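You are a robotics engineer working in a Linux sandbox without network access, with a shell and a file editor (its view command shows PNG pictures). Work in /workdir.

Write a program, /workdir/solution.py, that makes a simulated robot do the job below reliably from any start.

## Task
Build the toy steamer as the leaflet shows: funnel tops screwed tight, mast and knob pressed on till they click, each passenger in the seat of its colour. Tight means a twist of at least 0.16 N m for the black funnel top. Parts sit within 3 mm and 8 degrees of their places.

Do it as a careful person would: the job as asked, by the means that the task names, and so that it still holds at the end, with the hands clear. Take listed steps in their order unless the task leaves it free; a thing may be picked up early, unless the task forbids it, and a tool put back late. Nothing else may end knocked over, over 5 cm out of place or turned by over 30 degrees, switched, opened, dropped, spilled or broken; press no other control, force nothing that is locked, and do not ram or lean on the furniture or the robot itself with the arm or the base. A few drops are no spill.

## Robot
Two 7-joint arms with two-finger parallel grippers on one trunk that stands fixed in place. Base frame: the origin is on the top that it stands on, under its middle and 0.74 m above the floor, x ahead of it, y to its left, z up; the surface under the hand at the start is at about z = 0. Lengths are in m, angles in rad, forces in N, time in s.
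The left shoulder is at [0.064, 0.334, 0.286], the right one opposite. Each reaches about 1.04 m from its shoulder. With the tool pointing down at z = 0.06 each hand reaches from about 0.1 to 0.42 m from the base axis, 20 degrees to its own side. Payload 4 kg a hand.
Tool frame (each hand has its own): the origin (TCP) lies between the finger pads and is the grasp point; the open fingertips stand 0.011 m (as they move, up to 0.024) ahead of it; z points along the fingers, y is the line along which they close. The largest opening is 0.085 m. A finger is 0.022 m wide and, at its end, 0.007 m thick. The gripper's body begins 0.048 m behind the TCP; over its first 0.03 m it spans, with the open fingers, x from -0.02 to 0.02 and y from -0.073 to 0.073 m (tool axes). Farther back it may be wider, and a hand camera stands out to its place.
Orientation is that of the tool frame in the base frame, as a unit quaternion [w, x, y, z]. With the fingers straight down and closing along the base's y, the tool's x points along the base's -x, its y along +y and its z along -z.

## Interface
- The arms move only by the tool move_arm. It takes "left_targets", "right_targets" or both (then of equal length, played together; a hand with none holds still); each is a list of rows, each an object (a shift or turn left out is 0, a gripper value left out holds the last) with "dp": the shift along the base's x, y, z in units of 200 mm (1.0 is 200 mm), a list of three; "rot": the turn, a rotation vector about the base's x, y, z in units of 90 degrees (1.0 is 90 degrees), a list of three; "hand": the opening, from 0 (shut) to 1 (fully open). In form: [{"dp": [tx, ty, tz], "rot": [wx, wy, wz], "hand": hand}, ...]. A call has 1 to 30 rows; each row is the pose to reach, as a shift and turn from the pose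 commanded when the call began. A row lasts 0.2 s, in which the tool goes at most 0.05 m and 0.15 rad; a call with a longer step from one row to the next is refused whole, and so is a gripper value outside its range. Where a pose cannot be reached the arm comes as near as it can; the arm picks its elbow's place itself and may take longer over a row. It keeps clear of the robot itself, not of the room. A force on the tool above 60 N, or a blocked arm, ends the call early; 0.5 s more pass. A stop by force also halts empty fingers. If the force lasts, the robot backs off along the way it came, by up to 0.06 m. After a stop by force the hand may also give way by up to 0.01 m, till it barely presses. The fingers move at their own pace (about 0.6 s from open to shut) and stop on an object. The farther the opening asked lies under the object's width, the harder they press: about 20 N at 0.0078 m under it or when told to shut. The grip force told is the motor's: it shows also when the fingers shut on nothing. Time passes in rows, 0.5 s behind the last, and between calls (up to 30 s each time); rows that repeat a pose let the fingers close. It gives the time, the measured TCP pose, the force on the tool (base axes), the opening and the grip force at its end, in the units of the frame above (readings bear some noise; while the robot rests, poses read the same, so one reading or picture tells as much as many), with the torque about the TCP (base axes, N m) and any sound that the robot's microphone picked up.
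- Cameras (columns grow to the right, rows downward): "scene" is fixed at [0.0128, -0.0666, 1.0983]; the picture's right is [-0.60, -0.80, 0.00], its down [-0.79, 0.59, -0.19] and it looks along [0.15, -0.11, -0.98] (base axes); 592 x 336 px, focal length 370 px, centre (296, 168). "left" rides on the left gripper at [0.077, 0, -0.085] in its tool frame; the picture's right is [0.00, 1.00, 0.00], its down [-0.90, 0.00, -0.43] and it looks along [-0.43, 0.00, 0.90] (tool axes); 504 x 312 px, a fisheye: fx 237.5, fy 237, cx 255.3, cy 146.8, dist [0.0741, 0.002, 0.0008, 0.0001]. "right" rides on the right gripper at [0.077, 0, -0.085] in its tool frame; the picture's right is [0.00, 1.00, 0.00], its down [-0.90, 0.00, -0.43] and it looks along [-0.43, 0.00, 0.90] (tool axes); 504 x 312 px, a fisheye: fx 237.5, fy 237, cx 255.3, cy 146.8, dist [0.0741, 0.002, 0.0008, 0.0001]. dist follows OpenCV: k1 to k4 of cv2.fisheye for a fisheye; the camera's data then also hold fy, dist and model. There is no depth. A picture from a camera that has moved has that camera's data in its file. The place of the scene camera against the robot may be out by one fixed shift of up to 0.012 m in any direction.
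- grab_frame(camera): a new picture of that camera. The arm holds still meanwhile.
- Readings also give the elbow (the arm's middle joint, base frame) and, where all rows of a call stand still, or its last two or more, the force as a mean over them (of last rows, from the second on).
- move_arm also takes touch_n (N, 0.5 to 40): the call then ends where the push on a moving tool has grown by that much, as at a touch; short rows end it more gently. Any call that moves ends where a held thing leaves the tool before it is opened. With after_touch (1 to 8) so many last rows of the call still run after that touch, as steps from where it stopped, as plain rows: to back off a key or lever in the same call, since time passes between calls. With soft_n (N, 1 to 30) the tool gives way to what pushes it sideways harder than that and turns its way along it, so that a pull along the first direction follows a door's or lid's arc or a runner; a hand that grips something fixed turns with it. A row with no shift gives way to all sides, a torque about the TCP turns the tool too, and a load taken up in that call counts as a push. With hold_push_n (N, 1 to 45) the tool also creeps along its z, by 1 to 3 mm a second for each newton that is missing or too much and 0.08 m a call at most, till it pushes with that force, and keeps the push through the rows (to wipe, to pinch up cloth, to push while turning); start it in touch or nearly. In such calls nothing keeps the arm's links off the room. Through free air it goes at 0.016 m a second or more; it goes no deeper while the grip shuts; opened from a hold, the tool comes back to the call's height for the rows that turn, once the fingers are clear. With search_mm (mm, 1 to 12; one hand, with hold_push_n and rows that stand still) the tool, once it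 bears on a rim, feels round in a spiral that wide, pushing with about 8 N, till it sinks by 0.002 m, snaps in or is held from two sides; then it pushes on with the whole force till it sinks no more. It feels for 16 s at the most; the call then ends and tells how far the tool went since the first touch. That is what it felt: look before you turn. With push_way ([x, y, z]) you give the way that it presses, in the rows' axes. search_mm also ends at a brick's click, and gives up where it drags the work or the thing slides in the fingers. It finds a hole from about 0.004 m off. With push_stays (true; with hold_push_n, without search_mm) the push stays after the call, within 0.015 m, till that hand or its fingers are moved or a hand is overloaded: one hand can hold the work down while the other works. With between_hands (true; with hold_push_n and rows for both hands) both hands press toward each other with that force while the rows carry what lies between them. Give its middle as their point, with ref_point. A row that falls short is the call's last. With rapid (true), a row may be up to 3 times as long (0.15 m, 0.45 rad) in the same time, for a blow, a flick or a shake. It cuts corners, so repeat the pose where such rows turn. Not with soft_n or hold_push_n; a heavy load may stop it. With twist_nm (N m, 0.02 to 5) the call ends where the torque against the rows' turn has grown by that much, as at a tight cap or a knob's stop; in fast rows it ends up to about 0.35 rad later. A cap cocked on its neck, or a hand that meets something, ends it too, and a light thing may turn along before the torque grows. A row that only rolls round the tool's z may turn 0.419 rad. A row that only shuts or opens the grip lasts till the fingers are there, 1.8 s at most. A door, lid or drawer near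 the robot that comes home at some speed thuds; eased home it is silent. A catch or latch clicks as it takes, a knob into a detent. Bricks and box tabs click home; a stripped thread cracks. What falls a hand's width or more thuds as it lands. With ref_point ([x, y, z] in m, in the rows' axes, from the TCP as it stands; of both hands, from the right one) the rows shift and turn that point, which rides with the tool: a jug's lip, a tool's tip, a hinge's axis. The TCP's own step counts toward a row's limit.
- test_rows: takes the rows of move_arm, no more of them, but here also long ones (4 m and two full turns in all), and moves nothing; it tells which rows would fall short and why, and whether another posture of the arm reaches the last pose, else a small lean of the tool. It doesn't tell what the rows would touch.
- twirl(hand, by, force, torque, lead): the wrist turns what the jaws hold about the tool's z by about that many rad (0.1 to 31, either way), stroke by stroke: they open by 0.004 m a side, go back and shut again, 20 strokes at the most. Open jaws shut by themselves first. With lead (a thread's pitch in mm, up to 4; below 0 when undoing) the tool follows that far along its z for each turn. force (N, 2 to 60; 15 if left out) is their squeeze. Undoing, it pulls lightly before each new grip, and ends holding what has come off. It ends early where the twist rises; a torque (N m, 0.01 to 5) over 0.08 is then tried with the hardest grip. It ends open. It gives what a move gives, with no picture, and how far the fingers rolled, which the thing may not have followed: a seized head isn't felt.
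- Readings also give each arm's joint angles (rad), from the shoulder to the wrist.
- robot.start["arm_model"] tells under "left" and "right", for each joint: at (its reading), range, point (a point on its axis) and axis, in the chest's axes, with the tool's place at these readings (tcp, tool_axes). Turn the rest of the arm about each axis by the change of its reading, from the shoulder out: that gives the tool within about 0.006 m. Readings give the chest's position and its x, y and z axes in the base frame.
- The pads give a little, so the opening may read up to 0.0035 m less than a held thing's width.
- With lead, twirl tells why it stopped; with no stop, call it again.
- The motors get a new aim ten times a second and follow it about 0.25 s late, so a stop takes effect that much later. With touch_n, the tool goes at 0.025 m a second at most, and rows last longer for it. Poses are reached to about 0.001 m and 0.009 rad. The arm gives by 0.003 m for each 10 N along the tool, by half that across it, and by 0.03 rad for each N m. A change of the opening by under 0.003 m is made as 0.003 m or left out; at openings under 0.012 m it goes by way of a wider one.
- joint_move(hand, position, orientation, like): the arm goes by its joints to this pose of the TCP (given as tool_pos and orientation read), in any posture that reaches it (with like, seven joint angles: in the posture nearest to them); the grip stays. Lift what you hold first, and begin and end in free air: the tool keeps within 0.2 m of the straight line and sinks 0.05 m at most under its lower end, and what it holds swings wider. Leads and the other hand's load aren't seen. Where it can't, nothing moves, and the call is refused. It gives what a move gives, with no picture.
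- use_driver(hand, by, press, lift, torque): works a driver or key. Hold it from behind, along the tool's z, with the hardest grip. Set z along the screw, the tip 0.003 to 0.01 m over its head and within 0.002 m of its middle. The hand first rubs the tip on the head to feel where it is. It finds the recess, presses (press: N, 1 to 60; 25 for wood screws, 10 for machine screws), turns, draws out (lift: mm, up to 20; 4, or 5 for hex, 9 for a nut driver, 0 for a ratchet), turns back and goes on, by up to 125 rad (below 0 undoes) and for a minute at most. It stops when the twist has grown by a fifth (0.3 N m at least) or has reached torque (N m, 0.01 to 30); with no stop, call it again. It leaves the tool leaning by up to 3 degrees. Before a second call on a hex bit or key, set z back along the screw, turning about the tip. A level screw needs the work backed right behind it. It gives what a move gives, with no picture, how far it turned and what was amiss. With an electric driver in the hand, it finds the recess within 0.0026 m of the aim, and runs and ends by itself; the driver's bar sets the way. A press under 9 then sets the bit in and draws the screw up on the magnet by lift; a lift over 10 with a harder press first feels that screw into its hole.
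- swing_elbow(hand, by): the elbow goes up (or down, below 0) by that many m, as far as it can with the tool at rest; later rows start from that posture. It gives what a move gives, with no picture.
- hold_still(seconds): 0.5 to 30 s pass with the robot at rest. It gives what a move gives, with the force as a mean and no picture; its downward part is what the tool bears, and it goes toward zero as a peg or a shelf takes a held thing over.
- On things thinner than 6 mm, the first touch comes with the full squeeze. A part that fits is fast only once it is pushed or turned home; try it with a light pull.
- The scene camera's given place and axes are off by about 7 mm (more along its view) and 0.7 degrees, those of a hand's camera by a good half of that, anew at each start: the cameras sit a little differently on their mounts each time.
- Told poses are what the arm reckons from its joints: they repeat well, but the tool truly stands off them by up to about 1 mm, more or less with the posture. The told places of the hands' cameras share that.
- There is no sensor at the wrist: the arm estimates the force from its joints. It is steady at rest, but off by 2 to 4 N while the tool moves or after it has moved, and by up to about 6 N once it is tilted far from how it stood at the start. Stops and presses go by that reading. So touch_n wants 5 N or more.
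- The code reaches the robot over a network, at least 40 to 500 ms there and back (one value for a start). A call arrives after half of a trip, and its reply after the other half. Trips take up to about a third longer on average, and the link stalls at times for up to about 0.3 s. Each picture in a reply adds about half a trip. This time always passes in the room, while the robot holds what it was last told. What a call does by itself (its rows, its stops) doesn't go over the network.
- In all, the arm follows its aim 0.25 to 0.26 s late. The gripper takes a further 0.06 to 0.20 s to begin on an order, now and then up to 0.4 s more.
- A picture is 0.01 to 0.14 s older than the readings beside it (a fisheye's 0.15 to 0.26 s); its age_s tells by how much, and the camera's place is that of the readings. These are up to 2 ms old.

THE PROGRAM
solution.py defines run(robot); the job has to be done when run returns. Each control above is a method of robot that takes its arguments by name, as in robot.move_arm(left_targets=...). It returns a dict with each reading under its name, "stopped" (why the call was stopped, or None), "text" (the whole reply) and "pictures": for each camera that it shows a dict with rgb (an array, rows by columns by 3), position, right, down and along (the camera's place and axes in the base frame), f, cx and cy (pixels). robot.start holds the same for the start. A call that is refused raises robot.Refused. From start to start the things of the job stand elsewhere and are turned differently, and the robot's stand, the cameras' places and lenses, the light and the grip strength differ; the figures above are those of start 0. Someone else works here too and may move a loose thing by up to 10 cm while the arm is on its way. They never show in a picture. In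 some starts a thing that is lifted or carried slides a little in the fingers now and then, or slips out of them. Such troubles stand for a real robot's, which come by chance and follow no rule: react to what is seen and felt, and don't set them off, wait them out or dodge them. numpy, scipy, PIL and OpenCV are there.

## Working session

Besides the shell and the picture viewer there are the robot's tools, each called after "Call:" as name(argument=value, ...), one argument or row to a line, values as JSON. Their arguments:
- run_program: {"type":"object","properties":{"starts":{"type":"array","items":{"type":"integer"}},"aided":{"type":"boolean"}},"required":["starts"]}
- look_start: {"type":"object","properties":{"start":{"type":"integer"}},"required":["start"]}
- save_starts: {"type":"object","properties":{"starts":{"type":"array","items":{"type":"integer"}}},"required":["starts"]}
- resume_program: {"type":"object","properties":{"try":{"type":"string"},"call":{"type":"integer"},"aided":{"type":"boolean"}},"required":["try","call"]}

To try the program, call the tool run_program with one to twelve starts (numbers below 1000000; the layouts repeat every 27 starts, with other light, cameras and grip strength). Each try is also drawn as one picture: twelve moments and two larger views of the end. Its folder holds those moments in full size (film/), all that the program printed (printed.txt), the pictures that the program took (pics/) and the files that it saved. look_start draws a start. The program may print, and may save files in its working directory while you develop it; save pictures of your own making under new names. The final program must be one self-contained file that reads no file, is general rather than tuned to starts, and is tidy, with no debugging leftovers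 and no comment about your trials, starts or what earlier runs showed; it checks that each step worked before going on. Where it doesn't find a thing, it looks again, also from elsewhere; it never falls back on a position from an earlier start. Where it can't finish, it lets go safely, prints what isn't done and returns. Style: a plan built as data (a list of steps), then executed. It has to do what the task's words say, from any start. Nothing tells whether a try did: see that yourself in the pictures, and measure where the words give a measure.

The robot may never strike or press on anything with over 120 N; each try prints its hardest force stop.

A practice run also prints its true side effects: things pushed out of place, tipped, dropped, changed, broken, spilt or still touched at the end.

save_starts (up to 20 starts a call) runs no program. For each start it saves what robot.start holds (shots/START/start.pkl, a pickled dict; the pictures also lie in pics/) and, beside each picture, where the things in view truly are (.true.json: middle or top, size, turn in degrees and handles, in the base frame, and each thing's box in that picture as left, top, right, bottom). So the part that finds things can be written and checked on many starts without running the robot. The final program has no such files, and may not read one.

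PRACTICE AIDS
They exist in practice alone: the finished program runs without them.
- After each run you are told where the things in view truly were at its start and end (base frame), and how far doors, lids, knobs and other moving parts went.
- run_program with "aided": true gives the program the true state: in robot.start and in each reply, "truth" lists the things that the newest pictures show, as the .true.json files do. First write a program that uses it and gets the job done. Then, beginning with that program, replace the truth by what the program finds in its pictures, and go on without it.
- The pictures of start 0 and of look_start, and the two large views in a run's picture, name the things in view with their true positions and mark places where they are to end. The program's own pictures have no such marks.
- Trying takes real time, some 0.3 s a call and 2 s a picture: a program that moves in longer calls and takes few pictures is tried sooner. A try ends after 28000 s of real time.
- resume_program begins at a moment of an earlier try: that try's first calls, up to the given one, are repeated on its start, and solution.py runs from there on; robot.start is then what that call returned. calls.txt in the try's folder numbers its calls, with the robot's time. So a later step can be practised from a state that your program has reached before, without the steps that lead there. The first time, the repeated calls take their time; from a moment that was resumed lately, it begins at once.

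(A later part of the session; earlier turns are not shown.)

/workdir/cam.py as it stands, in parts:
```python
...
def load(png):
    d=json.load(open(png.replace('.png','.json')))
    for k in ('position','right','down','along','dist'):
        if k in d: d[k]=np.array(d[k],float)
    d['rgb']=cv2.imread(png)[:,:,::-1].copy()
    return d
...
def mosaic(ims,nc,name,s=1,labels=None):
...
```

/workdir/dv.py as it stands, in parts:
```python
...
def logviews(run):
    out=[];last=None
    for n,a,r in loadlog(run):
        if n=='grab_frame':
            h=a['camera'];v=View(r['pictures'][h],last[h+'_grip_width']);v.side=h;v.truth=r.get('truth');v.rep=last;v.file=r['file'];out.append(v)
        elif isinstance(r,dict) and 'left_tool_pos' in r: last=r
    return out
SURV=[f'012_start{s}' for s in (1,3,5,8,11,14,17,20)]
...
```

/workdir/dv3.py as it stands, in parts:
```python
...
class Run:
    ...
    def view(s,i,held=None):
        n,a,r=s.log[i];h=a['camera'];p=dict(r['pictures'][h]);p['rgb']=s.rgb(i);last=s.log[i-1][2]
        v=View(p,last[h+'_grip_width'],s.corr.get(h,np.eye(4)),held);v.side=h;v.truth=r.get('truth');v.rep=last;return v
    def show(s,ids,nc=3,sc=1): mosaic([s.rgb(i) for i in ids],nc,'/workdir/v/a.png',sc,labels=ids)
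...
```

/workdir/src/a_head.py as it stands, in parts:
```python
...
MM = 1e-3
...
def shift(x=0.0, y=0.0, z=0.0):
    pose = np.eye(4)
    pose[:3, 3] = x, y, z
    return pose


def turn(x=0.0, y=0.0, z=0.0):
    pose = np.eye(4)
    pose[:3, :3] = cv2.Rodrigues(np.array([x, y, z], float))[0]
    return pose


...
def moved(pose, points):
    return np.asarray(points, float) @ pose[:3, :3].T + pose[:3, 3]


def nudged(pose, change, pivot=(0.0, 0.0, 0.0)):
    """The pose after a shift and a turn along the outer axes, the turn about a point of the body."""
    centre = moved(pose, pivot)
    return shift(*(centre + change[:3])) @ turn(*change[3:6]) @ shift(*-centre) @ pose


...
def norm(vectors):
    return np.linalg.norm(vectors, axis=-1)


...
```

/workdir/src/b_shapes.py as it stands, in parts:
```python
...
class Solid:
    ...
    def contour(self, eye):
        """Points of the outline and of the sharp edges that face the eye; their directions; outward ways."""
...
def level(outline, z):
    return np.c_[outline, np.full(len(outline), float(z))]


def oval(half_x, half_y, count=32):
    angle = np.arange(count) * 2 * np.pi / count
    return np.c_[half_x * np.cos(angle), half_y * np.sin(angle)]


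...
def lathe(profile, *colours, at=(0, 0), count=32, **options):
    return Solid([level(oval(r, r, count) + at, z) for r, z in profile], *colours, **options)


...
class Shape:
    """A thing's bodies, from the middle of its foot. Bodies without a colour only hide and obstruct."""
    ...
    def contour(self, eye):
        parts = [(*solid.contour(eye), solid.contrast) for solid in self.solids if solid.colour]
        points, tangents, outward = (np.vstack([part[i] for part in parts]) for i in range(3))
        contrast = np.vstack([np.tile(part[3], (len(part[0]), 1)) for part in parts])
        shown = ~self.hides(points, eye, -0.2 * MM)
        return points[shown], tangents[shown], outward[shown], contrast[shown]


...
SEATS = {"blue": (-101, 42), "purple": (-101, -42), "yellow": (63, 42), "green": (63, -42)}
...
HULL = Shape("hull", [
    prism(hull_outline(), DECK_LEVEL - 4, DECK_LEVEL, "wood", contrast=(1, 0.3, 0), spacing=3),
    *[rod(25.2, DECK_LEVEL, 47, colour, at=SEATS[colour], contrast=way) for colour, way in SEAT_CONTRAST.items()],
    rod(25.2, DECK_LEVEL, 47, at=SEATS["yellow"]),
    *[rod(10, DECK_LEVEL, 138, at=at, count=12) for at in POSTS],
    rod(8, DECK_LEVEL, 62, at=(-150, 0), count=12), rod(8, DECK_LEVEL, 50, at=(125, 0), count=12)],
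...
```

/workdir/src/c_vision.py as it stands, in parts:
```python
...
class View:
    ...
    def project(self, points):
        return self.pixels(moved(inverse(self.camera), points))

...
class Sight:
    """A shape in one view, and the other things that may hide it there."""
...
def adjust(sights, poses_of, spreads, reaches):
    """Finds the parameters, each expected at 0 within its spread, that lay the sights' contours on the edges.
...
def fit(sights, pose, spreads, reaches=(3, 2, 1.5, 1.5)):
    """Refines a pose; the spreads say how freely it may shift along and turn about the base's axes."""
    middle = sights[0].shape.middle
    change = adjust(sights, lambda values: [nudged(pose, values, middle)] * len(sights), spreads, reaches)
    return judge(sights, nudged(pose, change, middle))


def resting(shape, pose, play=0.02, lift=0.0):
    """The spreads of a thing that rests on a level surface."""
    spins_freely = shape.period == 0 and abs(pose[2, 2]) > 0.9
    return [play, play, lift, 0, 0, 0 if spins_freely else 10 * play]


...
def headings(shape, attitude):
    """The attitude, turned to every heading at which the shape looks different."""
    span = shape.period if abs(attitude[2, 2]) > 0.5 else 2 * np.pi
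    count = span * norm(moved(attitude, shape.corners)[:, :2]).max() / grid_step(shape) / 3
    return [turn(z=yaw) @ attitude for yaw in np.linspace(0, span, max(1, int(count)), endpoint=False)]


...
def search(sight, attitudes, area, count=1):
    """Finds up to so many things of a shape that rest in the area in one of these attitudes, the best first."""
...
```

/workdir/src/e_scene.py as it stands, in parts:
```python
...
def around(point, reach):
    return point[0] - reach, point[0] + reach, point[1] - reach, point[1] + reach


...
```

```bash
cd /workdir && ls runs && grep -v " cross \| seen " runs/014_start25/dbg.txt | cut -c1-190 | head -150
```

```text
002_start1
004_start0
005_start25
006_start25
007_start25
008_start25
009_start25
010_start25
011_start25
012_start1
012_start11
012_start14
012_start17
012_start20
012_start3
012_start5
012_start8
013_start25
013_start3
014_start25
  22 calibrated left [1.49 3.04 0.69] [-3.66 -1.72  5.6 ] [ 300.82 -149.6 ] -90.12 [0.95 0.91 0.9  0.89 0.91 0.91]
  47 calibrated right [-3.95  1.66 -9.81] [ 0.65 -2.06  0.49] [ 300.2  -149.21] -90.05 [0.97 0.93 0.88 0.9  0.9  0.91]
  53 survey {'blue': (-101, 42), 'purple': (-101, -42), 'yellow': (63, 42), 'green': (63, -42)} [array([342.19, 195.07,   0.  ]), array([ 340.67, -494.06,    0.  ]), array([ 571.66, -149.93,
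  53 ===== lifeboat (-18, 44)
  53 grip left [292.41 124.26  33.91] yaw -89.27 lean -0.00 open 43.00 cost 1.77
  53 grip left [ 344.22 -131.25   68.91] yaw -90.05 lean -0.00 open 43.00 cost 1.77
  58 look lifeboat [-0.04 -0.09  0.  ] [1.00 e0.95 c1.00]
  58 follow cabin [-0.19 -0.87  0.  ] [1.00 e0.90 c0.19]
  62 look lifeboat [ 0.27 -0.27  0.  ] [1.00 e0.92 c1.00]
  65 shut 18.70 [ 0.3   0.39 -0.  ]
  71 hull [ 0.55 -0.41  0.  ] -0.07 [0.41 e0.88 c0.92]
  71 in hand steady [ 0.26 -0.17 -0.02] [-0.    0.05 -0.  ] [1.00 e0.85 c1.00]
  71 in hand slid [-0.31 -0.17 -1.45] [-0.    2.56  0.03] [1.00 e0.90 c1.00]
  71 line up [ 1.04 -0.33  0.08] [-0.05  0.   -0.07] [-0.08 -0.36  0.3 ]
  75 hull [-0.22  0.14  0.  ] 0.01 [0.42 e0.83 c0.83]
  75 in hand steady [ 0.14 -0.07 -0.02] [-0.    0.06  0.02] [1.00 e0.87 c1.00]
  75 in hand slid [-1.1  -0.   -2.26] [0.01 3.14 0.13] [1.00 e0.92 c1.00]
  75 line up [ 0.04  0.41 -0.08] [-0.06  0.   -0.01] [ 0.17 -0.13  0.11]
  77 lowered -1.50 [ 0.13 -0.25  1.39]
  81 hull [0.2  0.23 0.  ] -0.01 [0.60 e0.87 c0.90]
  81 standing [ 0.23 -0.02 -0.49] [0.77 e0.99 c1.00]
  81 ===== lifeboat (-18, -44)
  81 grip left [292.87 206.82  33.91] yaw -90.23 lean -0.00 open 43.00 cost 2.12
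  81 grip left [ 256.77 -131.16   68.91] yaw -90.11 lean -0.00 open 43.00 cost 2.12
  87 look lifeboat [-0.3  -0.13  0.  ] [1.00 e0.96 c1.00]
  91 look lifeboat [-0.3  -0.07  0.  ] [1.00 e0.94 c1.00]
  91 follow cabin [0.09 0.06 0.  ] [1.00 e0.82 c0.25]
  94 shut 18.70 [-0.43  0.17  0.2 ]
 101 hull [-0.05 -0.3   0.  ] -0.03 [0.33 e0.98 c1.00]
 101 in hand steady [ 0.12 -0.11 -0.04] [-0.    0.03 -0.02] [1.00 e0.85 c1.00]
 101 in hand slid [-1.22 -0.12 -2.57] [0.   3.13 0.02] [1.00 e0.93 c1.00]
 101 line up [-0.18 -0.47  2.33] [-3.13  0.01 -0.05] [ 0.07  0.15 -0.2 ]
 105 hull [-0.1   0.79  0.  ] -0.07 [0.34 e0.83 c0.75]
 105 in hand steady [-0.    0.02 -0.01] [-0.   -0.02  0.06] [1.00 e0.92 c1.00]
 105 in hand slid [-0.08  0.03 -0.18] [-0.   -0.05  0.07] [1.00 e0.92 c1.00]
 105 line up [0.   0.82 0.17] [ 0.02 -0.   -0.13] [-0.05 -0.28  0.08]
 107 lowered -1.50 [-0.05  0.01  0.01]
 111 hull [-0.01  0.11  0.  ] -0.04 [0.57 e0.86 c0.83]
 111 standing [ 0.11 -0.06 -1.67] [0.75 e0.89 c1.00]
 111 ===== saloon (-18, 0)
 111 grip left [453.5  194.29  45.03] yaw -90.35 lean -0.00 open 78.00 cost 0.97
 111 grip left [ 300.65 -130.64   79.65] yaw -90.25 lean -0.00 open 78.00 cost 0.97
 117 look saloon [1.62 0.67 0.  ] [1.00 e0.97 c0.94]
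 121 look saloon [ 0.38 -0.01  0.  ] [1.00 e0.97 c0.92]
 124 shut 54.10 [0.09 0.   0.42]
 128 hull [-0.14 -2.12  0.  ] 0.11 [0.23 e0.89 c0.99]
 128 in hand steady [ 0.48  1.42 -0.03] [-0.    0.15 -0.01] [1.00 e0.50 c0.95]
 128 in hand slid [-0.3  -0.16 -6.37] [-0.    0.15 -0.02] [1.00 e0.99 c0.88]
 128 line up [ 0.26 -2.33  6.32] [-0.15 -0.    0.12] [ 0.25  0.19 -0.  ]
 132 hull [ 0.14 -0.17  0.  ] 0.06 [0.22 e0.82 c0.99]
 132 in hand steady [-0.06  0.01 -0.  ] [-0.   -0.02  0.01] [1.00 e0.98 c0.88]
 132 in hand slid [-0.06  0.01 -0.  ] [ 0.   -0.03  0.01] [1.00 e0.98 c0.88]
 132 line up [-0.05 -0.14  0.09] [ 0.02 -0.    0.05] [ 0.29  0.03 -0.02]
 134 lowered -1.50 [-0.16  0.47  0.49]
 138 hull [-0.04  1.34  0.  ] -0.05 [0.62 e0.74 c0.67]
 138 standing [-0.02 -0.25 -0.7 ] [0.73 e0.93 c1.00]
 138 ===== upper deck (-18, 0)
 138 grip left [370.35 195.24  28.54] yaw -90.19 lean -0.00 open 82.00 cost 1.58
 138 grip left [ 300.57 -131.6    85.76] yaw -90.14 lean -0.00 open 82.00 cost 1.58
 144 look upper deck [0.13 0.01 0.  ] [1.00 e0.99 c0.97]
 148 look upper deck [-0.09 -0.25  0.  ] [1.00 e0.97 c0.94]
 151 shut 58.10 [ 0.22  0.03 -0.01]
 156 hull [-0.31 -0.8   0.  ] 0.23 [0.22 e0.83 c0.99]
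 156 in hand steady [ 1.94  0.65 -0.17] [ 0.   -0.47  0.17] [1.00 e0.47 c0.94]
 156 in hand slid [-0.47 -0.14 -3.11] [ 0.    0.12 -0.05] [1.00 e0.90 c0.94]
 156 line up [-0.44 -1.23  3.03] [-0.12  0.    0.28] [-0.16 -0.07 -0.14]
 160 hull [0.15 0.11 0.  ] -0.06 [0.21 e0.82 c1.00]
 160 in hand steady [-0.02 -0.01 -0.03] [-0.   -0.09 -0.01] [1.00 e0.90 c0.94]
 160 in hand slid [-0.04 -0.01 -0.05] [-0.   -0.12 -0.01] [1.00 e0.90 c0.94]
 160 line up [0.01 0.14 0.  ] [ 0.09  0.   -0.05] [-0.02 -0.23 -0.26]
 162   >> move_arm None stopped in row 4 (left hand): the force on the tool changed by as much as was asked; the commanded pose now li
 162 lowered 64.54 [ 0.07  0.13 -0.  ]
 165 hull [0.04 0.05 0.  ] -0.11 [0.21 e0.82 c1.00]
 165 in hand steady [-0.04 -0.   -0.01] [-0.   -0.04  0.03] [1.00 e0.88 c0.94]
 165 in hand slid [-0.06  0.   -0.02] [-0.   -0.06  0.02] [1.00 e0.89 c0.94]
 165 line up [ 0.08 -0.01  0.2 ] [ 0.04 -0.   -0.14] [-0.13  0.13  0.4 ]
 167 lowered -1.50 [-0.12  0.34  0.74]
 171 hull [0.36 0.82 0.  ] -0.07 [0.59 e0.77 c0.82]
 171 standing [-0.26 -0.1  -1.15] [0.84 e0.83 c1.00]
 171 ===== cabin (-104, 0)
 171 grip left [292.33 276.56  39.66] yaw -90.49 lean 5.00 open 66.00 cost 1.34
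 171 grip left [301.04 -46.79  74.66] yaw -90.15 lean 5.00 open 66.00 cost 1.34
 177 look cabin [ 0.34 -0.51  0.  ] [1.00 e0.90 c0.87]
 181 look cabin [0.07 0.08 0.  ] [1.00 e0.78 c0.83]
 184 shut 42.20 [ 0.17 -0.19  0.21]
 188 hull [-0.63 -0.17  0.  ] -0.06 [0.36 e0.88 c0.58]
 188 in hand steady [-0.08  0.2  -0.05] [ 0.    0.27 -0.27] [1.00 e0.63 c0.55]
 188 in hand slid [-2.27 -0.26 -3.11] [-0.    0.2  -0.26] [1.00 e0.90 c0.55]
 188 line up [ 0.08 -2.32  3.56] [-0.2  0.   0.2] [ 0.46 -0.16 -0.19]
 192 hull [-0.01 -0.02  0.  ] 0.06 [0.26 e0.77 c0.50]
 192 in hand steady [ 0.05 -0.03  0.01] [-0.   -0.06 -0.11] [1.00 e0.51 c0.28]
 192 in hand slid [-17.25  -0.1    4.63] [  0.   -40.76  -0.01] [1.00 e0.71 c0.10]
 192 TROUBLE the cabin sits badly in the fingers
 198 grip left [420.   -54.06  33.78] yaw -60.00 lean 0.00 open 66.00 cost 0.02
 198 grip left [300.42 -45.6   73.78] yaw -90.15 lean -0.00 open 66.00 cost 0.02
 202 look cabin [ 0.83 -1.94  0.  ] [1.00 e0.85 c1.00]
 206 look cabin [ 0.25 -0.48  0.  ] [1.00 e0.89 c0.91]
 209 shut 41.50 [0.21 0.52 0.14]
 215 hull [0.09 0.31 0.  ] 0.01 [0.37 e0.86 c0.52]
 215 in hand steady [ 0.27  0.28 -0.05] [ 0.    0.29 -0.08] [1.00 e0.71 c0.77]
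 215 in hand slid [-1.84 -0.2  -4.  ] [-0.   -0.18 -0.1 ] [1.00 e0.92 c0.80]
 215 line up [ 0.22 -2.03  3.85] [ 0.18 -0.    0.11] [-0.04 -0.46  0.54]
 219 hull [ 0.26 -0.73  0.  ] 0.04 [0.30 e0.78 c0.54]
 219 in hand steady [ 0.06 -0.01  0.02] [ 0.   -0.09 -0.04] [1.00 e0.75 c0.73]
 219 in hand slid [-2.59  0.13  6.13] [ 0.   29.77  0.01] [1.00 e0.89 c0.58]
 219 line up [-0.02  2.16 -6.1 ] [-29.77   0.07   0.02] [-0.06  0.07  0.19]
 221   >> move_arm None stopped in row 2 (left hand): the force on the tool changed by as much as was asked; the commanded pose now li
 221 lowered 15.50 [-0.33  2.61  0.  ]
 224 hull [-0.19 -0.91  0.  ] -0.03 [0.29 e0.93 c0.50]
 224 in hand steady [ 0.29 -0.09 -0.02] [-0.   -0.06 -0.14] [1.00 e0.77 c0.14]
 224 in hand slid [ 5.96 -0.18 -2.58] [  0.04 -26.34  -0.19] [1.00 e0.83 c0.37]
 224 TROUBLE the cabin sits badly in the fingers
 228   >> move_arm None stopped in row 11 (left hand): the force on the tool changed by as much as was asked; the commanded pose now l
 231 grip left [420.   -54.06  33.78] yaw -150.00 lean -0.00 open 66.00 cost 0.18
 231 grip left [300.56 -46.93  73.78] yaw -90.14 lean -0.00 open 66.00 cost 0.18
 235 follow cabin [27.22 16.47  0.  ] [1.00 e0.94 c0.86]
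 235 look cabin [27.22 16.47  0.  ] [1.00 e0.94 c0.86]
 235 TROUBLE the cabin or a thing beside it has been moved
 236 grip left [447.22 -37.59  33.78] yaw -149.61 lean 0.00 open 66.00 cost 0.19
 236 grip left [300.56 -46.93  73.78] yaw -90.14 lean -0.00 open 66.00 cost 0.19
 240 look cabin [-0.31  0.07  0.  ] [1.00 e0.90 c1.00]
 244 look cabin [0.35 0.   0.  ] [1.00 e0.78 c0.92]
 247 shut 41.50 [ 0.36 -0.36  0.34]
 253 hull [ 0.04 -1.06  0.  ] -0.06 [0.36 e0.83 c0.43]
 253 in hand steady [-0.57  0.03 -0.05] [-0.    0.21 -0.17] [1.00 e0.65 c0.75]
 253 in hand slid [-2.4  -0.22 -3.66] [-0.   -0.14 -0.26] [1.00 e0.90 c0.79]
 253 line up [ 0.75 -3.58  3.7 ] [ 0.14 -0.    0.21] [0.06 0.05 0.04]
 257 hull [ 0.1  -0.45  0.  ] 0.03 [0.29 e0.76 c0.80]
 257 in hand steady [-0.42 -0.   -0.03] [ 0.   -0.14  0.03] [1.00 e0.65 c0.51]
 257 in hand slid [-2.62  0.09  6.73] [-0.02 30.14 -0.07] [1.00 e0.84 c0.56]
 257 line up [-0.03  1.94 -6.66] [-30.14   0.08   0.09] [-0.19 -0.17 -0.16]
 259   >> move_arm None stopped in row 2 (left hand): the force on the tool changed by as much as was asked; the commanded pose now li
 259 lowered 16.89 [0.04 2.38 0.  ]
 262 hull [-0.1  -1.47  0.  ] -0.04 [0.28 e0.93 c0.50]
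 262 in hand steady [ 0.59 -0.06 -0.  ] [ 0.   -0.11  0.03] [1.00 e0.75 c0.16]
 262 in hand slid [ 6.56 -0.07 -1.51] [  0.   -26.96  -0.01] [1.00 e0.91 c0.39]
 262 TROUBLE the cabin sits badly in the fingers
 265   >> move_arm None stopped in row 11 (left hand): the force on the tool changed by as much as was asked; the commanded pose now l
 268 grip left [420.   -54.06  33.78] yaw -150.00 lean 0.00 open 66.00 cost 0.18
 268 grip left [300.73 -49.91  73.78] yaw -90.21 lean -0.00 open 66.00 cost 0.18
 272 follow cabin [-19.24 -11.22   0.  ] [1.00 e0.80 c1.00]
 272 look cabin [-19.24 -11.22   0.  ] [1.00 e0.80 c1.00]
 272 TROUBLE the cabin or a thing beside it has been moved
 273 grip left [401.94 -64.56  34.66] yaw 31.27 lean 5.00 open 66.00 cost 0.44
 273 grip left [300.74 -48.54  74.66] yaw 89.79 lean 5.00 open 66.00 cost 0.44
 277 look cabin [-0.03  0.06  0.  ] [1.00 e0.78 c0.84]
 281 look cabin [-0.02  0.1   0.  ] [1.00 e0.85 c0.90]
 284 shut 41.50 [ 0.    0.28 -0.14]
 290 hull [-0.21 -0.43  0.  ] 0.07 [0.73 e0.82 c0.82]
 290 in hand steady [-0.29 -0.06 -0.01] [ 0.   -0.02 -0.07] [1.00 e0.65 c0.30]
```

```bash
cd /workdir && cat > t11.py <<'E'
exec(open('dv3.py').read())
R=Run('014_start25')
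for i in list(range(119,140))+list(range(148,158)):
    n,a,r=R.log[i]
    if isinstance(r,str): print(i,n,r[:50]);continue
    tr=[(x['name'],np.array(x['centre'])*1000,x['tilt']) for x in r.get('truth',[]) if x['name'] in('white saloon block','blue upper deck')]
    print(i,n,np.array(r.get('left_tool_pos',[0,0,0]))*1000,r.get('left_grip_width'),r.get('left_gripper_force'),r.get('left_ft_force'),tr)
print(R.log[128][2].keys());print(R.log[128][2]['truth'][:3])
R.show([121,128,132,148,156,160,181,188,192],3)
E
python t11.py
```

```text
119 move_arm [454.6 195.   64.1] 0.0785 0.0 [-0.4, 2.8, 1.1] [('white saloon block', array([455., 195.,  20.]), 0), ('blue upper deck', array([370., 195.,  17.]), 0)]
120 hold_still [454.6 195.   63.9] 0.0785 0.0 [-0.4, 2.8, 1.0] [('white saloon block', array([455., 195.,  20.]), 0), ('blue upper deck', array([370., 195.,  17.]), 0)]
121 grab_frame [0 0 0] None None None [('white saloon block', array([455., 195.,  20.]), 0), ('blue upper deck', array([370., 195.,  17.]), 0)]
122 move_arm [454.6 195.   63.9] 0.0785 0.2 [-0.5, 2.8, 1.1] [('white saloon block', array([455., 195.,  20.]), 0), ('blue upper deck', array([370., 195.,  17.]), 0)]
123 move_arm [454.9 194.7  43.8] 0.0785 0.1 [0.5, -0.2, 1.2] [('white saloon block', array([455., 195.,  20.]), 0), ('blue upper deck', array([370., 195.,  17.]), 0)]
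124 move_arm [454.6 194.7  44.9] 0.0541 23.9 [-0.3, 0.1, 2.3] [('white saloon block', array([455., 195.,  20.]), 0), ('blue upper deck', array([370., 195.,  17.]), 0)]
125 move_arm [455.  194.8  75. ] 0.0541 23.5 [-0.7, 1.6, -1.9] [('white saloon block', array([455., 195.,  50.]), 0), ('blue upper deck', array([370., 195.,  17.]), 0)]
126 joint_move [ 299.7 -131.   227.1] 0.0541 24.7 [-1.7, 3.6, -1.1] [('white saloon block', array([ 300., -131.,  198.]), 0), ('blue upper deck', array([370., 195.,  17.]), 0)]
127 hold_still [ 299.9 -130.7  227.1] 0.0541 23.7 [-1.7, 3.5, -1.1] [('white saloon block', array([ 300., -131.,  198.]), 0), ('blue upper deck', array([370., 195.,  17.]), 0)]
128 grab_frame [0 0 0] None None None [('white saloon block', array([ 300., -131.,  198.]), 0), ('blue upper deck', array([370., 195.,  17.]), 0)]
129 move_arm [ 299.8 -133.7  233.7] 0.0541 24.1 [-0.7, 1.0, -1.4] [('white saloon block', array([ 300., -133.,  204.]), 0), ('blue upper deck', array([370., 195.,  17.]), 0)]
130 move_arm [ 300.2 -133.2  187.9] 0.0541 24.5 [-1.6, 2.4, 0.9] [('white saloon block', array([ 300., -133.,  158.]), 0), ('blue upper deck', array([370., 195.,  17.]), 0)]
131 hold_still [ 300.2 -133.2  188.4] 0.0541 23.9 [-1.7, 2.4, 0.9] [('white saloon block', array([ 300., -133.,  159.]), 0), ('blue upper deck', array([370., 195.,  17.]), 0)]
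132 grab_frame [0 0 0] None None None [('white saloon block', array([ 300., -133.,  159.]), 0), ('blue upper deck', array([370., 195.,  17.]), 0)]
133 move_arm [ 300.2 -133.2  188.3] 0.0541 23.7 [-1.5, 2.5, 0.9] [('white saloon block', array([ 300., -133.,  159.]), 0), ('blue upper deck', array([370., 195.,  17.]), 0)]
134 move_arm [ 299.7 -132.9   84.5] 0.0541 24.1 [-0.8, 0.6, 0.1] [('white saloon block', array([ 300., -133.,   55.]), 0), ('blue upper deck', array([370., 195.,  17.]), 0)]
135 move_arm [ 299.7 -132.7   83.5] 0.0626 0.0 [0.3, -0.3, 0.4] [('white saloon block', array([ 300., -133.,   55.]), 0), ('blue upper deck', array([370., 195.,  17.]), 0)]
136 move_arm [ 300.2 -133.6  119.9] 0.0626 0.1 [-1.1, 1.0, -0.6] [('white saloon block', array([ 300., -133.,   55.]), 0), ('blue upper deck', array([370., 195.,  17.]), 0)]
137 hold_still [ 300.2 -133.6  119.6] 0.0626 0.1 [-1.0, 1.0, -0.7] [('white saloon block', array([ 300., -133.,   55.]), 0), ('blue upper deck', array([370., 195.,  17.]), 0)]
138 grab_frame [0 0 0] None None None [('white saloon block', array([ 300., -133.,   55.]), 0), ('blue upper deck', array([370., 195.,  17.]), 0)]
139 move_arm [ 299.9 -133.6  177.9] 0.0626 0.1 [-1.1, 0.8, -0.9] [('white saloon block', array([ 300., -133.,   55.]), 0), ('blue upper deck', array([370., 195.,  17.]), 0)]
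148 grab_frame [0 0 0] None None None [('white saloon block', array([ 300., -133.,   55.]), 0), ('blue upper deck', array([370., 195.,  17.]), 0)]
149 move_arm [369.9 195.1  47.6] 0.0823 0.1 [-0.5, 1.3, -0.5] [('white saloon block', array([ 300., -133.,   55.]), 0), ('blue upper deck', array([370., 195.,  17.]), 0)]
150 move_arm [370.  194.7  28.2] 0.0823 0.1 [-0.2, 2.4, 0.5] [('white saloon block', array([ 300., -133.,   55.]), 0), ('blue upper deck', array([370., 195.,  17.]), 0)]
151 move_arm [370.  194.7  28.2] 0.0581 23.9 [-0.6, 3.0, 0.5] [('white saloon block', array([ 300., -133.,   55.]), 0), ('blue upper deck', array([370., 195.,  17.]), 0)]
152 move_arm [369.7 194.8  58.3] 0.0581 23.8 [-1.7, 0.7, -0.5] [('white saloon block', array([ 300., -133.,   55.]), 0), ('blue upper deck', array([370., 195.,  47.]), 0)]
153 move_arm [369.9 194.8  98.6] 0.0581 24.1 [-2.0, 1.5, -0.5] [('white saloon block', array([ 300., -133.,   55.]), 0), ('blue upper deck', array([370., 195.,  88.]), 0)]
154 joint_move [ 299.4 -132.4  203.3] 0.0581 23.6 [-1.2, 1.8, 0.0] [('white saloon block', array([ 300., -133.,   55.]), 0), ('blue upper deck', array([ 300., -132.,  190.]), 0)]
155 hold_still [ 299.8 -132.   203.3] 0.0581 23.1 [-1.3, 1.9, 0.1] [('white saloon block', array([ 300., -133.,   55.]), 0), ('blue upper deck', array([ 300., -132.,  190.]), 0)]
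156 grab_frame [0 0 0] None None None [('white saloon block', array([ 300., -133.,   55.]), 0), ('blue upper deck', array([ 300., -132.,  190.]), 0)]
157 move_arm [ 299.5 -132.8  206.4] 0.0581 23.6 [-1.7, 1.7, -0.9] [('white saloon block', array([ 300., -133.,   55.]), 0), ('blue upper deck', array([ 299., -133.,  193.]), 0)]
dict_keys(['stopped', 'text', 'taken', 'truth', 'pictures'])
[{'name': 'toy steamer hull', 'centre': [0.3, -0.15, 0.069], 'size': [0.35, 0.115, 0.138], 'yaw': -90.0, 'tilt': 0, 'foot_top_z': [0.0, 0.138]}, {'name': 'orange lifeboat', 'centre': [0.256, -0.132, 0.048], 'size': [0.054, 0.019, 0.015], 'yaw': -90.0, 'tilt': 0, 'foot_top_z': [0.04, 0.055]}, {'name': 'orange lifeboat', 'centre': [0.344, -0.132, 0.048], 'size': [0.054, 0.019, 0.015], 'yaw': -90.0, 'tilt': 0, 'foot_top_z': [0.04, 0.055]}]
```

View /workdir/v/a.png

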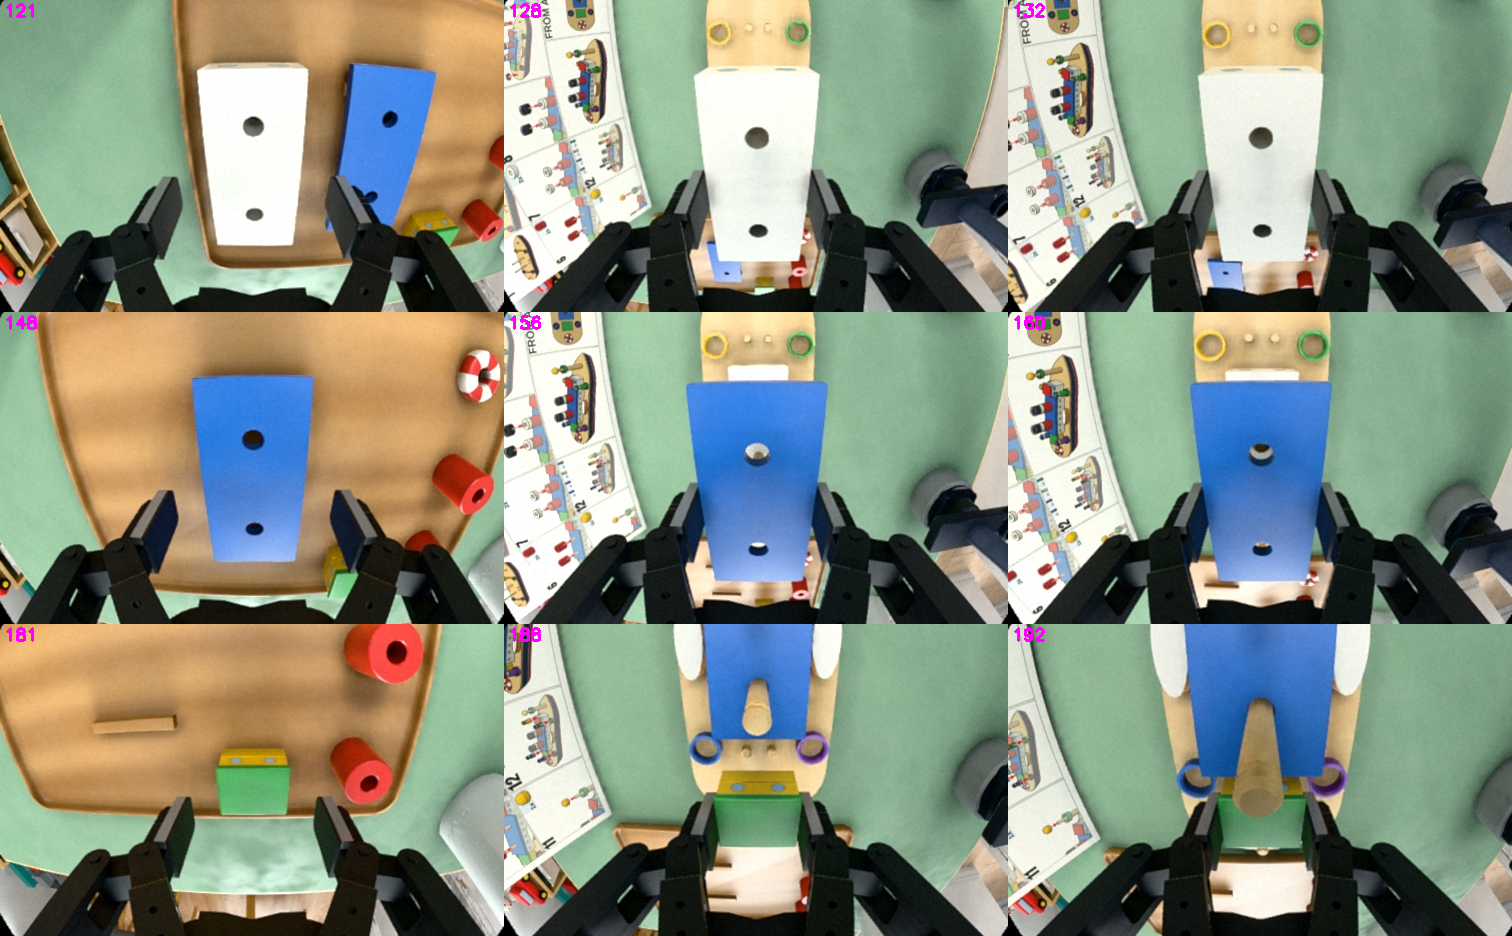

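```bash
cd /workdir && cat > t12.py <<'E'
exec(open('dv3.py').read())
R=Run('014_start25')
hull=shift(0.300,-0.150)@turn(z=-np.pi/2)
ims=[]
def crop(v,pt,half,N=400):
    c=v.project(pt);s=N/(2*half);M=np.array([[s,0,N/2-s*c[0]],[0,s,N/2-s*c[1]]])
    return cv2.warpAffine(v.rgb,M,(N,N),flags=cv2.INTER_CUBIC).clip(0,255).astype(np.uint8),M
for i in (75,128,132,138):
    v=R.view(i)
    for at in ((63,42),(63,0),(63,-42)):
        im,M=crop(v,moved(hull,np.array([*at,44])*MM),25)
        cs=[(12.6,47,at),(12.6,40,at),(9.5,47,at),(9.5,40,at)] if at[1] else [(4,z,(68,s)) for z in (40,50) for s in(10,-10)]
        for r,z,a in cs:
            for p in v.project(moved(hull,level(oval(r,r,24)+a,z)*MM)):
                cv2.circle(im,tuple(np.round((M@[*p,1])*8).astype(int).tolist()),12,(255,0,255) if z>40 else (0,0,255),-1,cv2.LINE_AA,3)
        ims.append(im)
mosaic(ims,3,'v/a.png',1)
E
python t12.py
```

```text
(no output)
```

View /workdir/v/a.png

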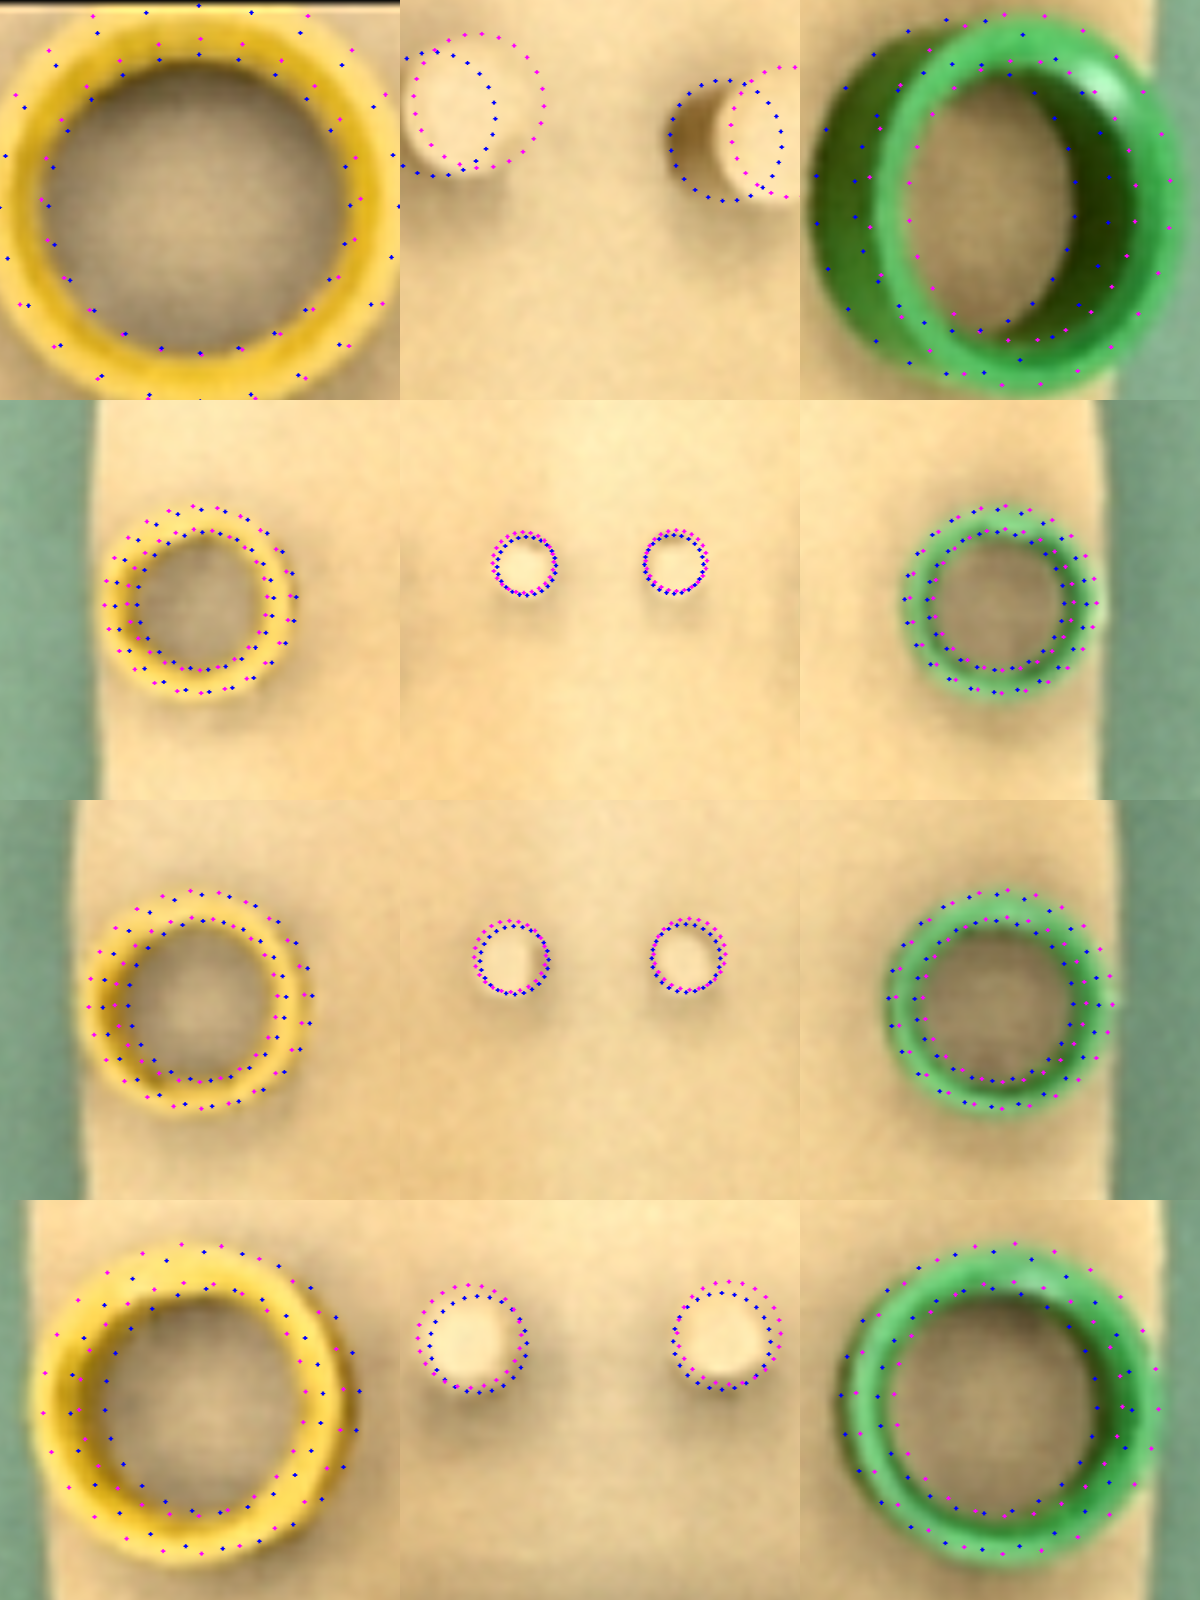

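```bash
cd /workdir && cat dv.py dv2.py | head -80; cat t9.py; ls runs/013_start3 runs/013_start25
```

```text
import pickle,sys,time,glob
import numpy as np
exec(''.join(open(f).read() for f in sorted(glob.glob('/workdir/src/[a-c]_*.py'))))
from cam import mosaic,save
np.set_printoptions(precision=2,suppress=True,linewidth=170)
def corr25(h):
    m=np.load('/workdir/cal25b.npy')[:12].reshape(2,6)[int(h=='right')]
    return shift(*m[:3])@turn(*-m[3:])
def mkview(l,held=None): return View(l['pic'],l['rep'][l['hand']+'_grip_width'],corr25(l['hand']),held)
def overlay(sight,pose,size=None,s=5,meas=False):
    v=sight.view;P,px,n,c,_=sight.contour(pose)
    allp=v.project(moved(pose,sight.shape.corners));ctr=(allp.min(0)+allp.max(0))/2
    if size is None: half=(allp.max(0)-allp.min(0)).max()/2+8
    else: half=size/2
    s=300/(2*half) if s is None else s
    N=int(2*half*s);M=np.array([[s,0,N/2-s*ctr[0]],[0,s,N/2-s*ctr[1]]])
    im=cv2.warpAffine(v.rgb,M,(N,N),flags=cv2.INTER_CUBIC).clip(0,255).astype(np.uint8)
    for p in px: cv2.circle(im,tuple(np.round((M@[*p,1])*8).astype(int).tolist()),8,(255,0,255),-1,cv2.LINE_AA,3)
    return im
NOM=[(BOAT,.292,.124),(BOAT,.292,.207),(SALOON,.455,.195),(DECK,.37,.195),(CABIN,.292,.277),(FUNNEL,.225,.195),(FUNNEL,.225,.267),(BUOY,.225,.123),
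 (WHEELHOUSE,.452,-.423),(BAND,.378,-.423),(BAND,.304,-.423),(TOP,.452,-.495),(TOP,.378,-.495),(KNOB,.304,-.495),(MAST,.452,-.567),(BASKET,.378,-.567),
 (PASSENGERS['green'],.304,-.567),(PASSENGERS['yellow'],.23,-.423),(PASSENGERS['purple'],.23,-.495),(PASSENGERS['blue'],.23,-.567)]
def nompose(sh,x,y): return shift(x,y,0.013 if sh is DECK else 0.005)@turn(z=-np.pi/2)
def loadlog(run):
    L=pickle.load(open(f'/workdir/runs/{run}/log.pkl','rb'));fs=sorted(glob.glob(f'/workdir/runs/{run}/pics/*.png'),key=lambda f:int(f.split('/')[-1].split('_')[0]))
    fs=[f for f in fs if not f.split('/')[-1].startswith('000_')];k=0
    for n,a,r in L:
        if n=='grab_frame': r['pictures'][a['camera']]['rgb']=cv2.imread(fs[k])[:,:,::-1].copy();r['file']=fs[k];k+=1
    return L
def logviews(run):
    out=[];last=None
    for n,a,r in loadlog(run):
        if n=='grab_frame':
            h=a['camera'];v=View(r['pictures'][h],last[h+'_grip_width']);v.side=h;v.truth=r.get('truth');v.rep=last;v.file=r['file'];out.append(v)
        elif isinstance(r,dict) and 'left_tool_pos' in r: last=r
    return out
SURV=[f'012_start{s}' for s in (1,3,5,8,11,14,17,20)]
def truthings(truth):
    hull=[x for x in truth if 'hull' in x['name']][0];dy=[x for x in truth if 'wheelhouse' in x['name']][0]['centre'][1]+0.423
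    out=[Thing(sh,nompose(sh,x,y+dy)) for sh,x,y in NOM if sh is not FUNNEL]
    out+=[Thing(FUNNEL,shift(*x['centre'][:2],x['foot_top_z'][0])) for x in truth if x['name']=='red funnel']
    return out,dy
from dv import *
exec(open('/workdir/src/d_arm.py').read()+open('/workdir/src/e_scene.py').read(),__import__('dv').__dict__)
import dv
dv.dbg=lambda *a:None
from dv import *
from dv2 import *
import dv
CAL=pickle.load(open('cal12.pkl','rb'))
for r in SURV[int(sys.argv[1])::2]:
    V=logviews(r);things,dy=truthings(V[3].truth)
    for v in V: v.camera=v.told@CAL[r,v.side]
    S=Scene([(0.064,0.334),(0.064,-0.334)],[t.shape for t in things]);S.fixtures.append(Thing(LEAFLET,shift(.569,-.15+dy)))
    S.hull=search(Sight(V[4],HULL),headings(HULL,np.eye(4)),around((.3,-.15),.2))[0].thing
    S.trays=[Thing(TRAY,shift(.34,.195+dy)),Thing(TRAY,shift(.34,-.495+dy))]
    sc={};dv.dbg=lambda *a:sc.setdefault(tuple(a[2].round(1)),a[3].score)
    t0=time.time();S.recognise([V[i] for i in (0,1,9,10)],[around((.34,-.495+dy),.2)]*2+[around((.34,.195+dy),.2)]*2);t1=time.time()-t0
    miss=[s.name for s in S.missing]
    if miss: S.recognise([V[10],V[11]],[around((.1,.22),.2)]*2)
    out=[]
    for t in S.loose:
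        e=min((t.position-o.position for o in things if o.shape is t.shape),key=norm)*1000;s=sc[tuple((t.position*1000).round(1))]
        if norm(e)>4 or s<1.25: out.append(f'{t.shape.name} {e.round(1)} {s:.2f}')
    print(r,f'{t1:.0f}s',miss,[s.name for s in S.missing],'; '.join(out))
runs/013_start25:
calls.txt
dbg.txt
film
film.png
log.pkl
pics
printed.txt
solution.py

runs/013_start3:
calls.txt
dbg.txt
film
film.png
log.pkl
pics
printed.txt
solution.py
```

```bash
cd /workdir && cat > t13.py <<'E'
from dv import *
import dv
CAL=pickle.load(open('cal12.pkl','rb'))
def ring(at,c,way,prof): return lathe(prof,c,at=at,contrast=way)
OLD={"blue": (-1, -0.6, 0.3), "purple": (-0.5, -1, 0.3), "green": (-1, -0.2, -0.5),"yellow":(0.3,0.3,-1)}
NEW={"blue": (-0.65, 0, 1), "purple": (0, -0.75, 1), "green": (-0.86, 1, 0),"yellow":(0.65,0,-1)}
NEW2={"blue": (-0.75, 0, 1), "purple": (0.3, -1, 0.8), "green": (-0.95, 1, 0),"yellow":(0.3,0.4,-1)}
prof=[(12.7,40),(12.7,45.6),(11.7,46.8)]
variants={'old':(OLD,[(12.6,40),(12.6,47)]),'oldprof':(OLD,prof),'new':(NEW,prof),'new2':(NEW2,prof)}
res={}
for r in SURV:
    V=logviews(r)
    for v in V: v.camera=v.told@CAL[r,v.side]
    pose=search(Sight(V[4],HULL),headings(HULL,np.eye(4)),around((.3,-.15),.2) if 0 else (.1,.5,-.35,.05))[0].thing.pose
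    pose=fit([Sight(v,HULL) for v in V[4:9]+V[12:17]],pose,resting(HULL,pose)).thing.pose
    for v in V[4:9]+V[12:17]:
        out=Shape('o',[HULL.solids[0]]+HULL.solids[5:],period=2*np.pi)
        p0=fit([Sight(v,out)],pose,[.02,.02,0,0,0,0]).thing.pose
        for k,(W,pr) in variants.items():
            for c,at in SEATS.items():
                sh=Shape('r',[ring(at,c,W[c],pr)]+HULL.solids[5:])
                s=Sight(v,sh)
                if s.contour(p0)[-1]<0.9 or len(s.contour(p0)[0])<20: continue
                ch=adjust([s],lambda x:[nudged(p0,x)],[.02,.02,0,0,0,0],(3,2,1.5,1.5))
                res.setdefault((k,c),[]).append(p0[:2,:2].T@ch[:2]*1000)
for k,e in res.items():
    e=np.array(e);print(k,len(e),e.mean(0),e.std(0),np.percentile(norm(e),[50,90,100]))
E
time python t13.py
```

```text
('old', 'blue') 78 [ 0.06 -0.12] [0.35 0.5 ] [0.47 0.94 1.57]
('old', 'purple') 78 [0.27 0.05] [0.43 0.5 ] [0.57 1.04 1.8 ]
('old', 'yellow') 80 [-0.28 -0.1 ] [1.16 0.67] [1.11 2.29 3.31]
('old', 'green') 80 [-0.23  0.41] [1.18 0.68] [1.08 2.4  3.14]
('oldprof', 'blue') 78 [-0.33 -0.16] [0.45 1.03] [0.54 2.14 2.89]
('oldprof', 'purple') 78 [-0.09 -0.13] [0.35 0.57] [0.49 1.09 1.87]
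('oldprof', 'yellow') 80 [ 0.02 -0.09] [0.78 0.64] [0.83 1.51 2.24]
('oldprof', 'green') 80 [0.13 0.08] [0.66 0.5 ] [0.62 1.3  1.79]
('new', 'blue') 78 [-1.91  0.18] [0.7  2.24] [2.86 4.21 4.71]
('new', 'purple') 78 [-1.88 -1.18] [0.71 2.07] [2.82 4.68 5.6 ]
('new', 'yellow') 80 [0.01 0.02] [0.75 0.73] [0.77 1.56 2.42]
('new', 'green') 80 [ 0.68 -1.13] [0.57 2.  ] [1.82 4.53 6.13]
('new2', 'blue') 78 [-1.69  0.13] [0.61 2.05] [2.56 3.78 4.1 ]
('new2', 'purple') 78 [-1.52 -1.01] [0.57 1.76] [2.3  3.98 4.53]
('new2', 'yellow') 80 [ 0.02 -0.01] [0.7  0.73] [0.76 1.59 2.57]
('new2', 'green') 80 [ 0.57 -0.89] [0.47 1.66] [1.6  3.17 5.01]
real	0m25.373s
user	0m34.826s
sys	0m0.194s
```

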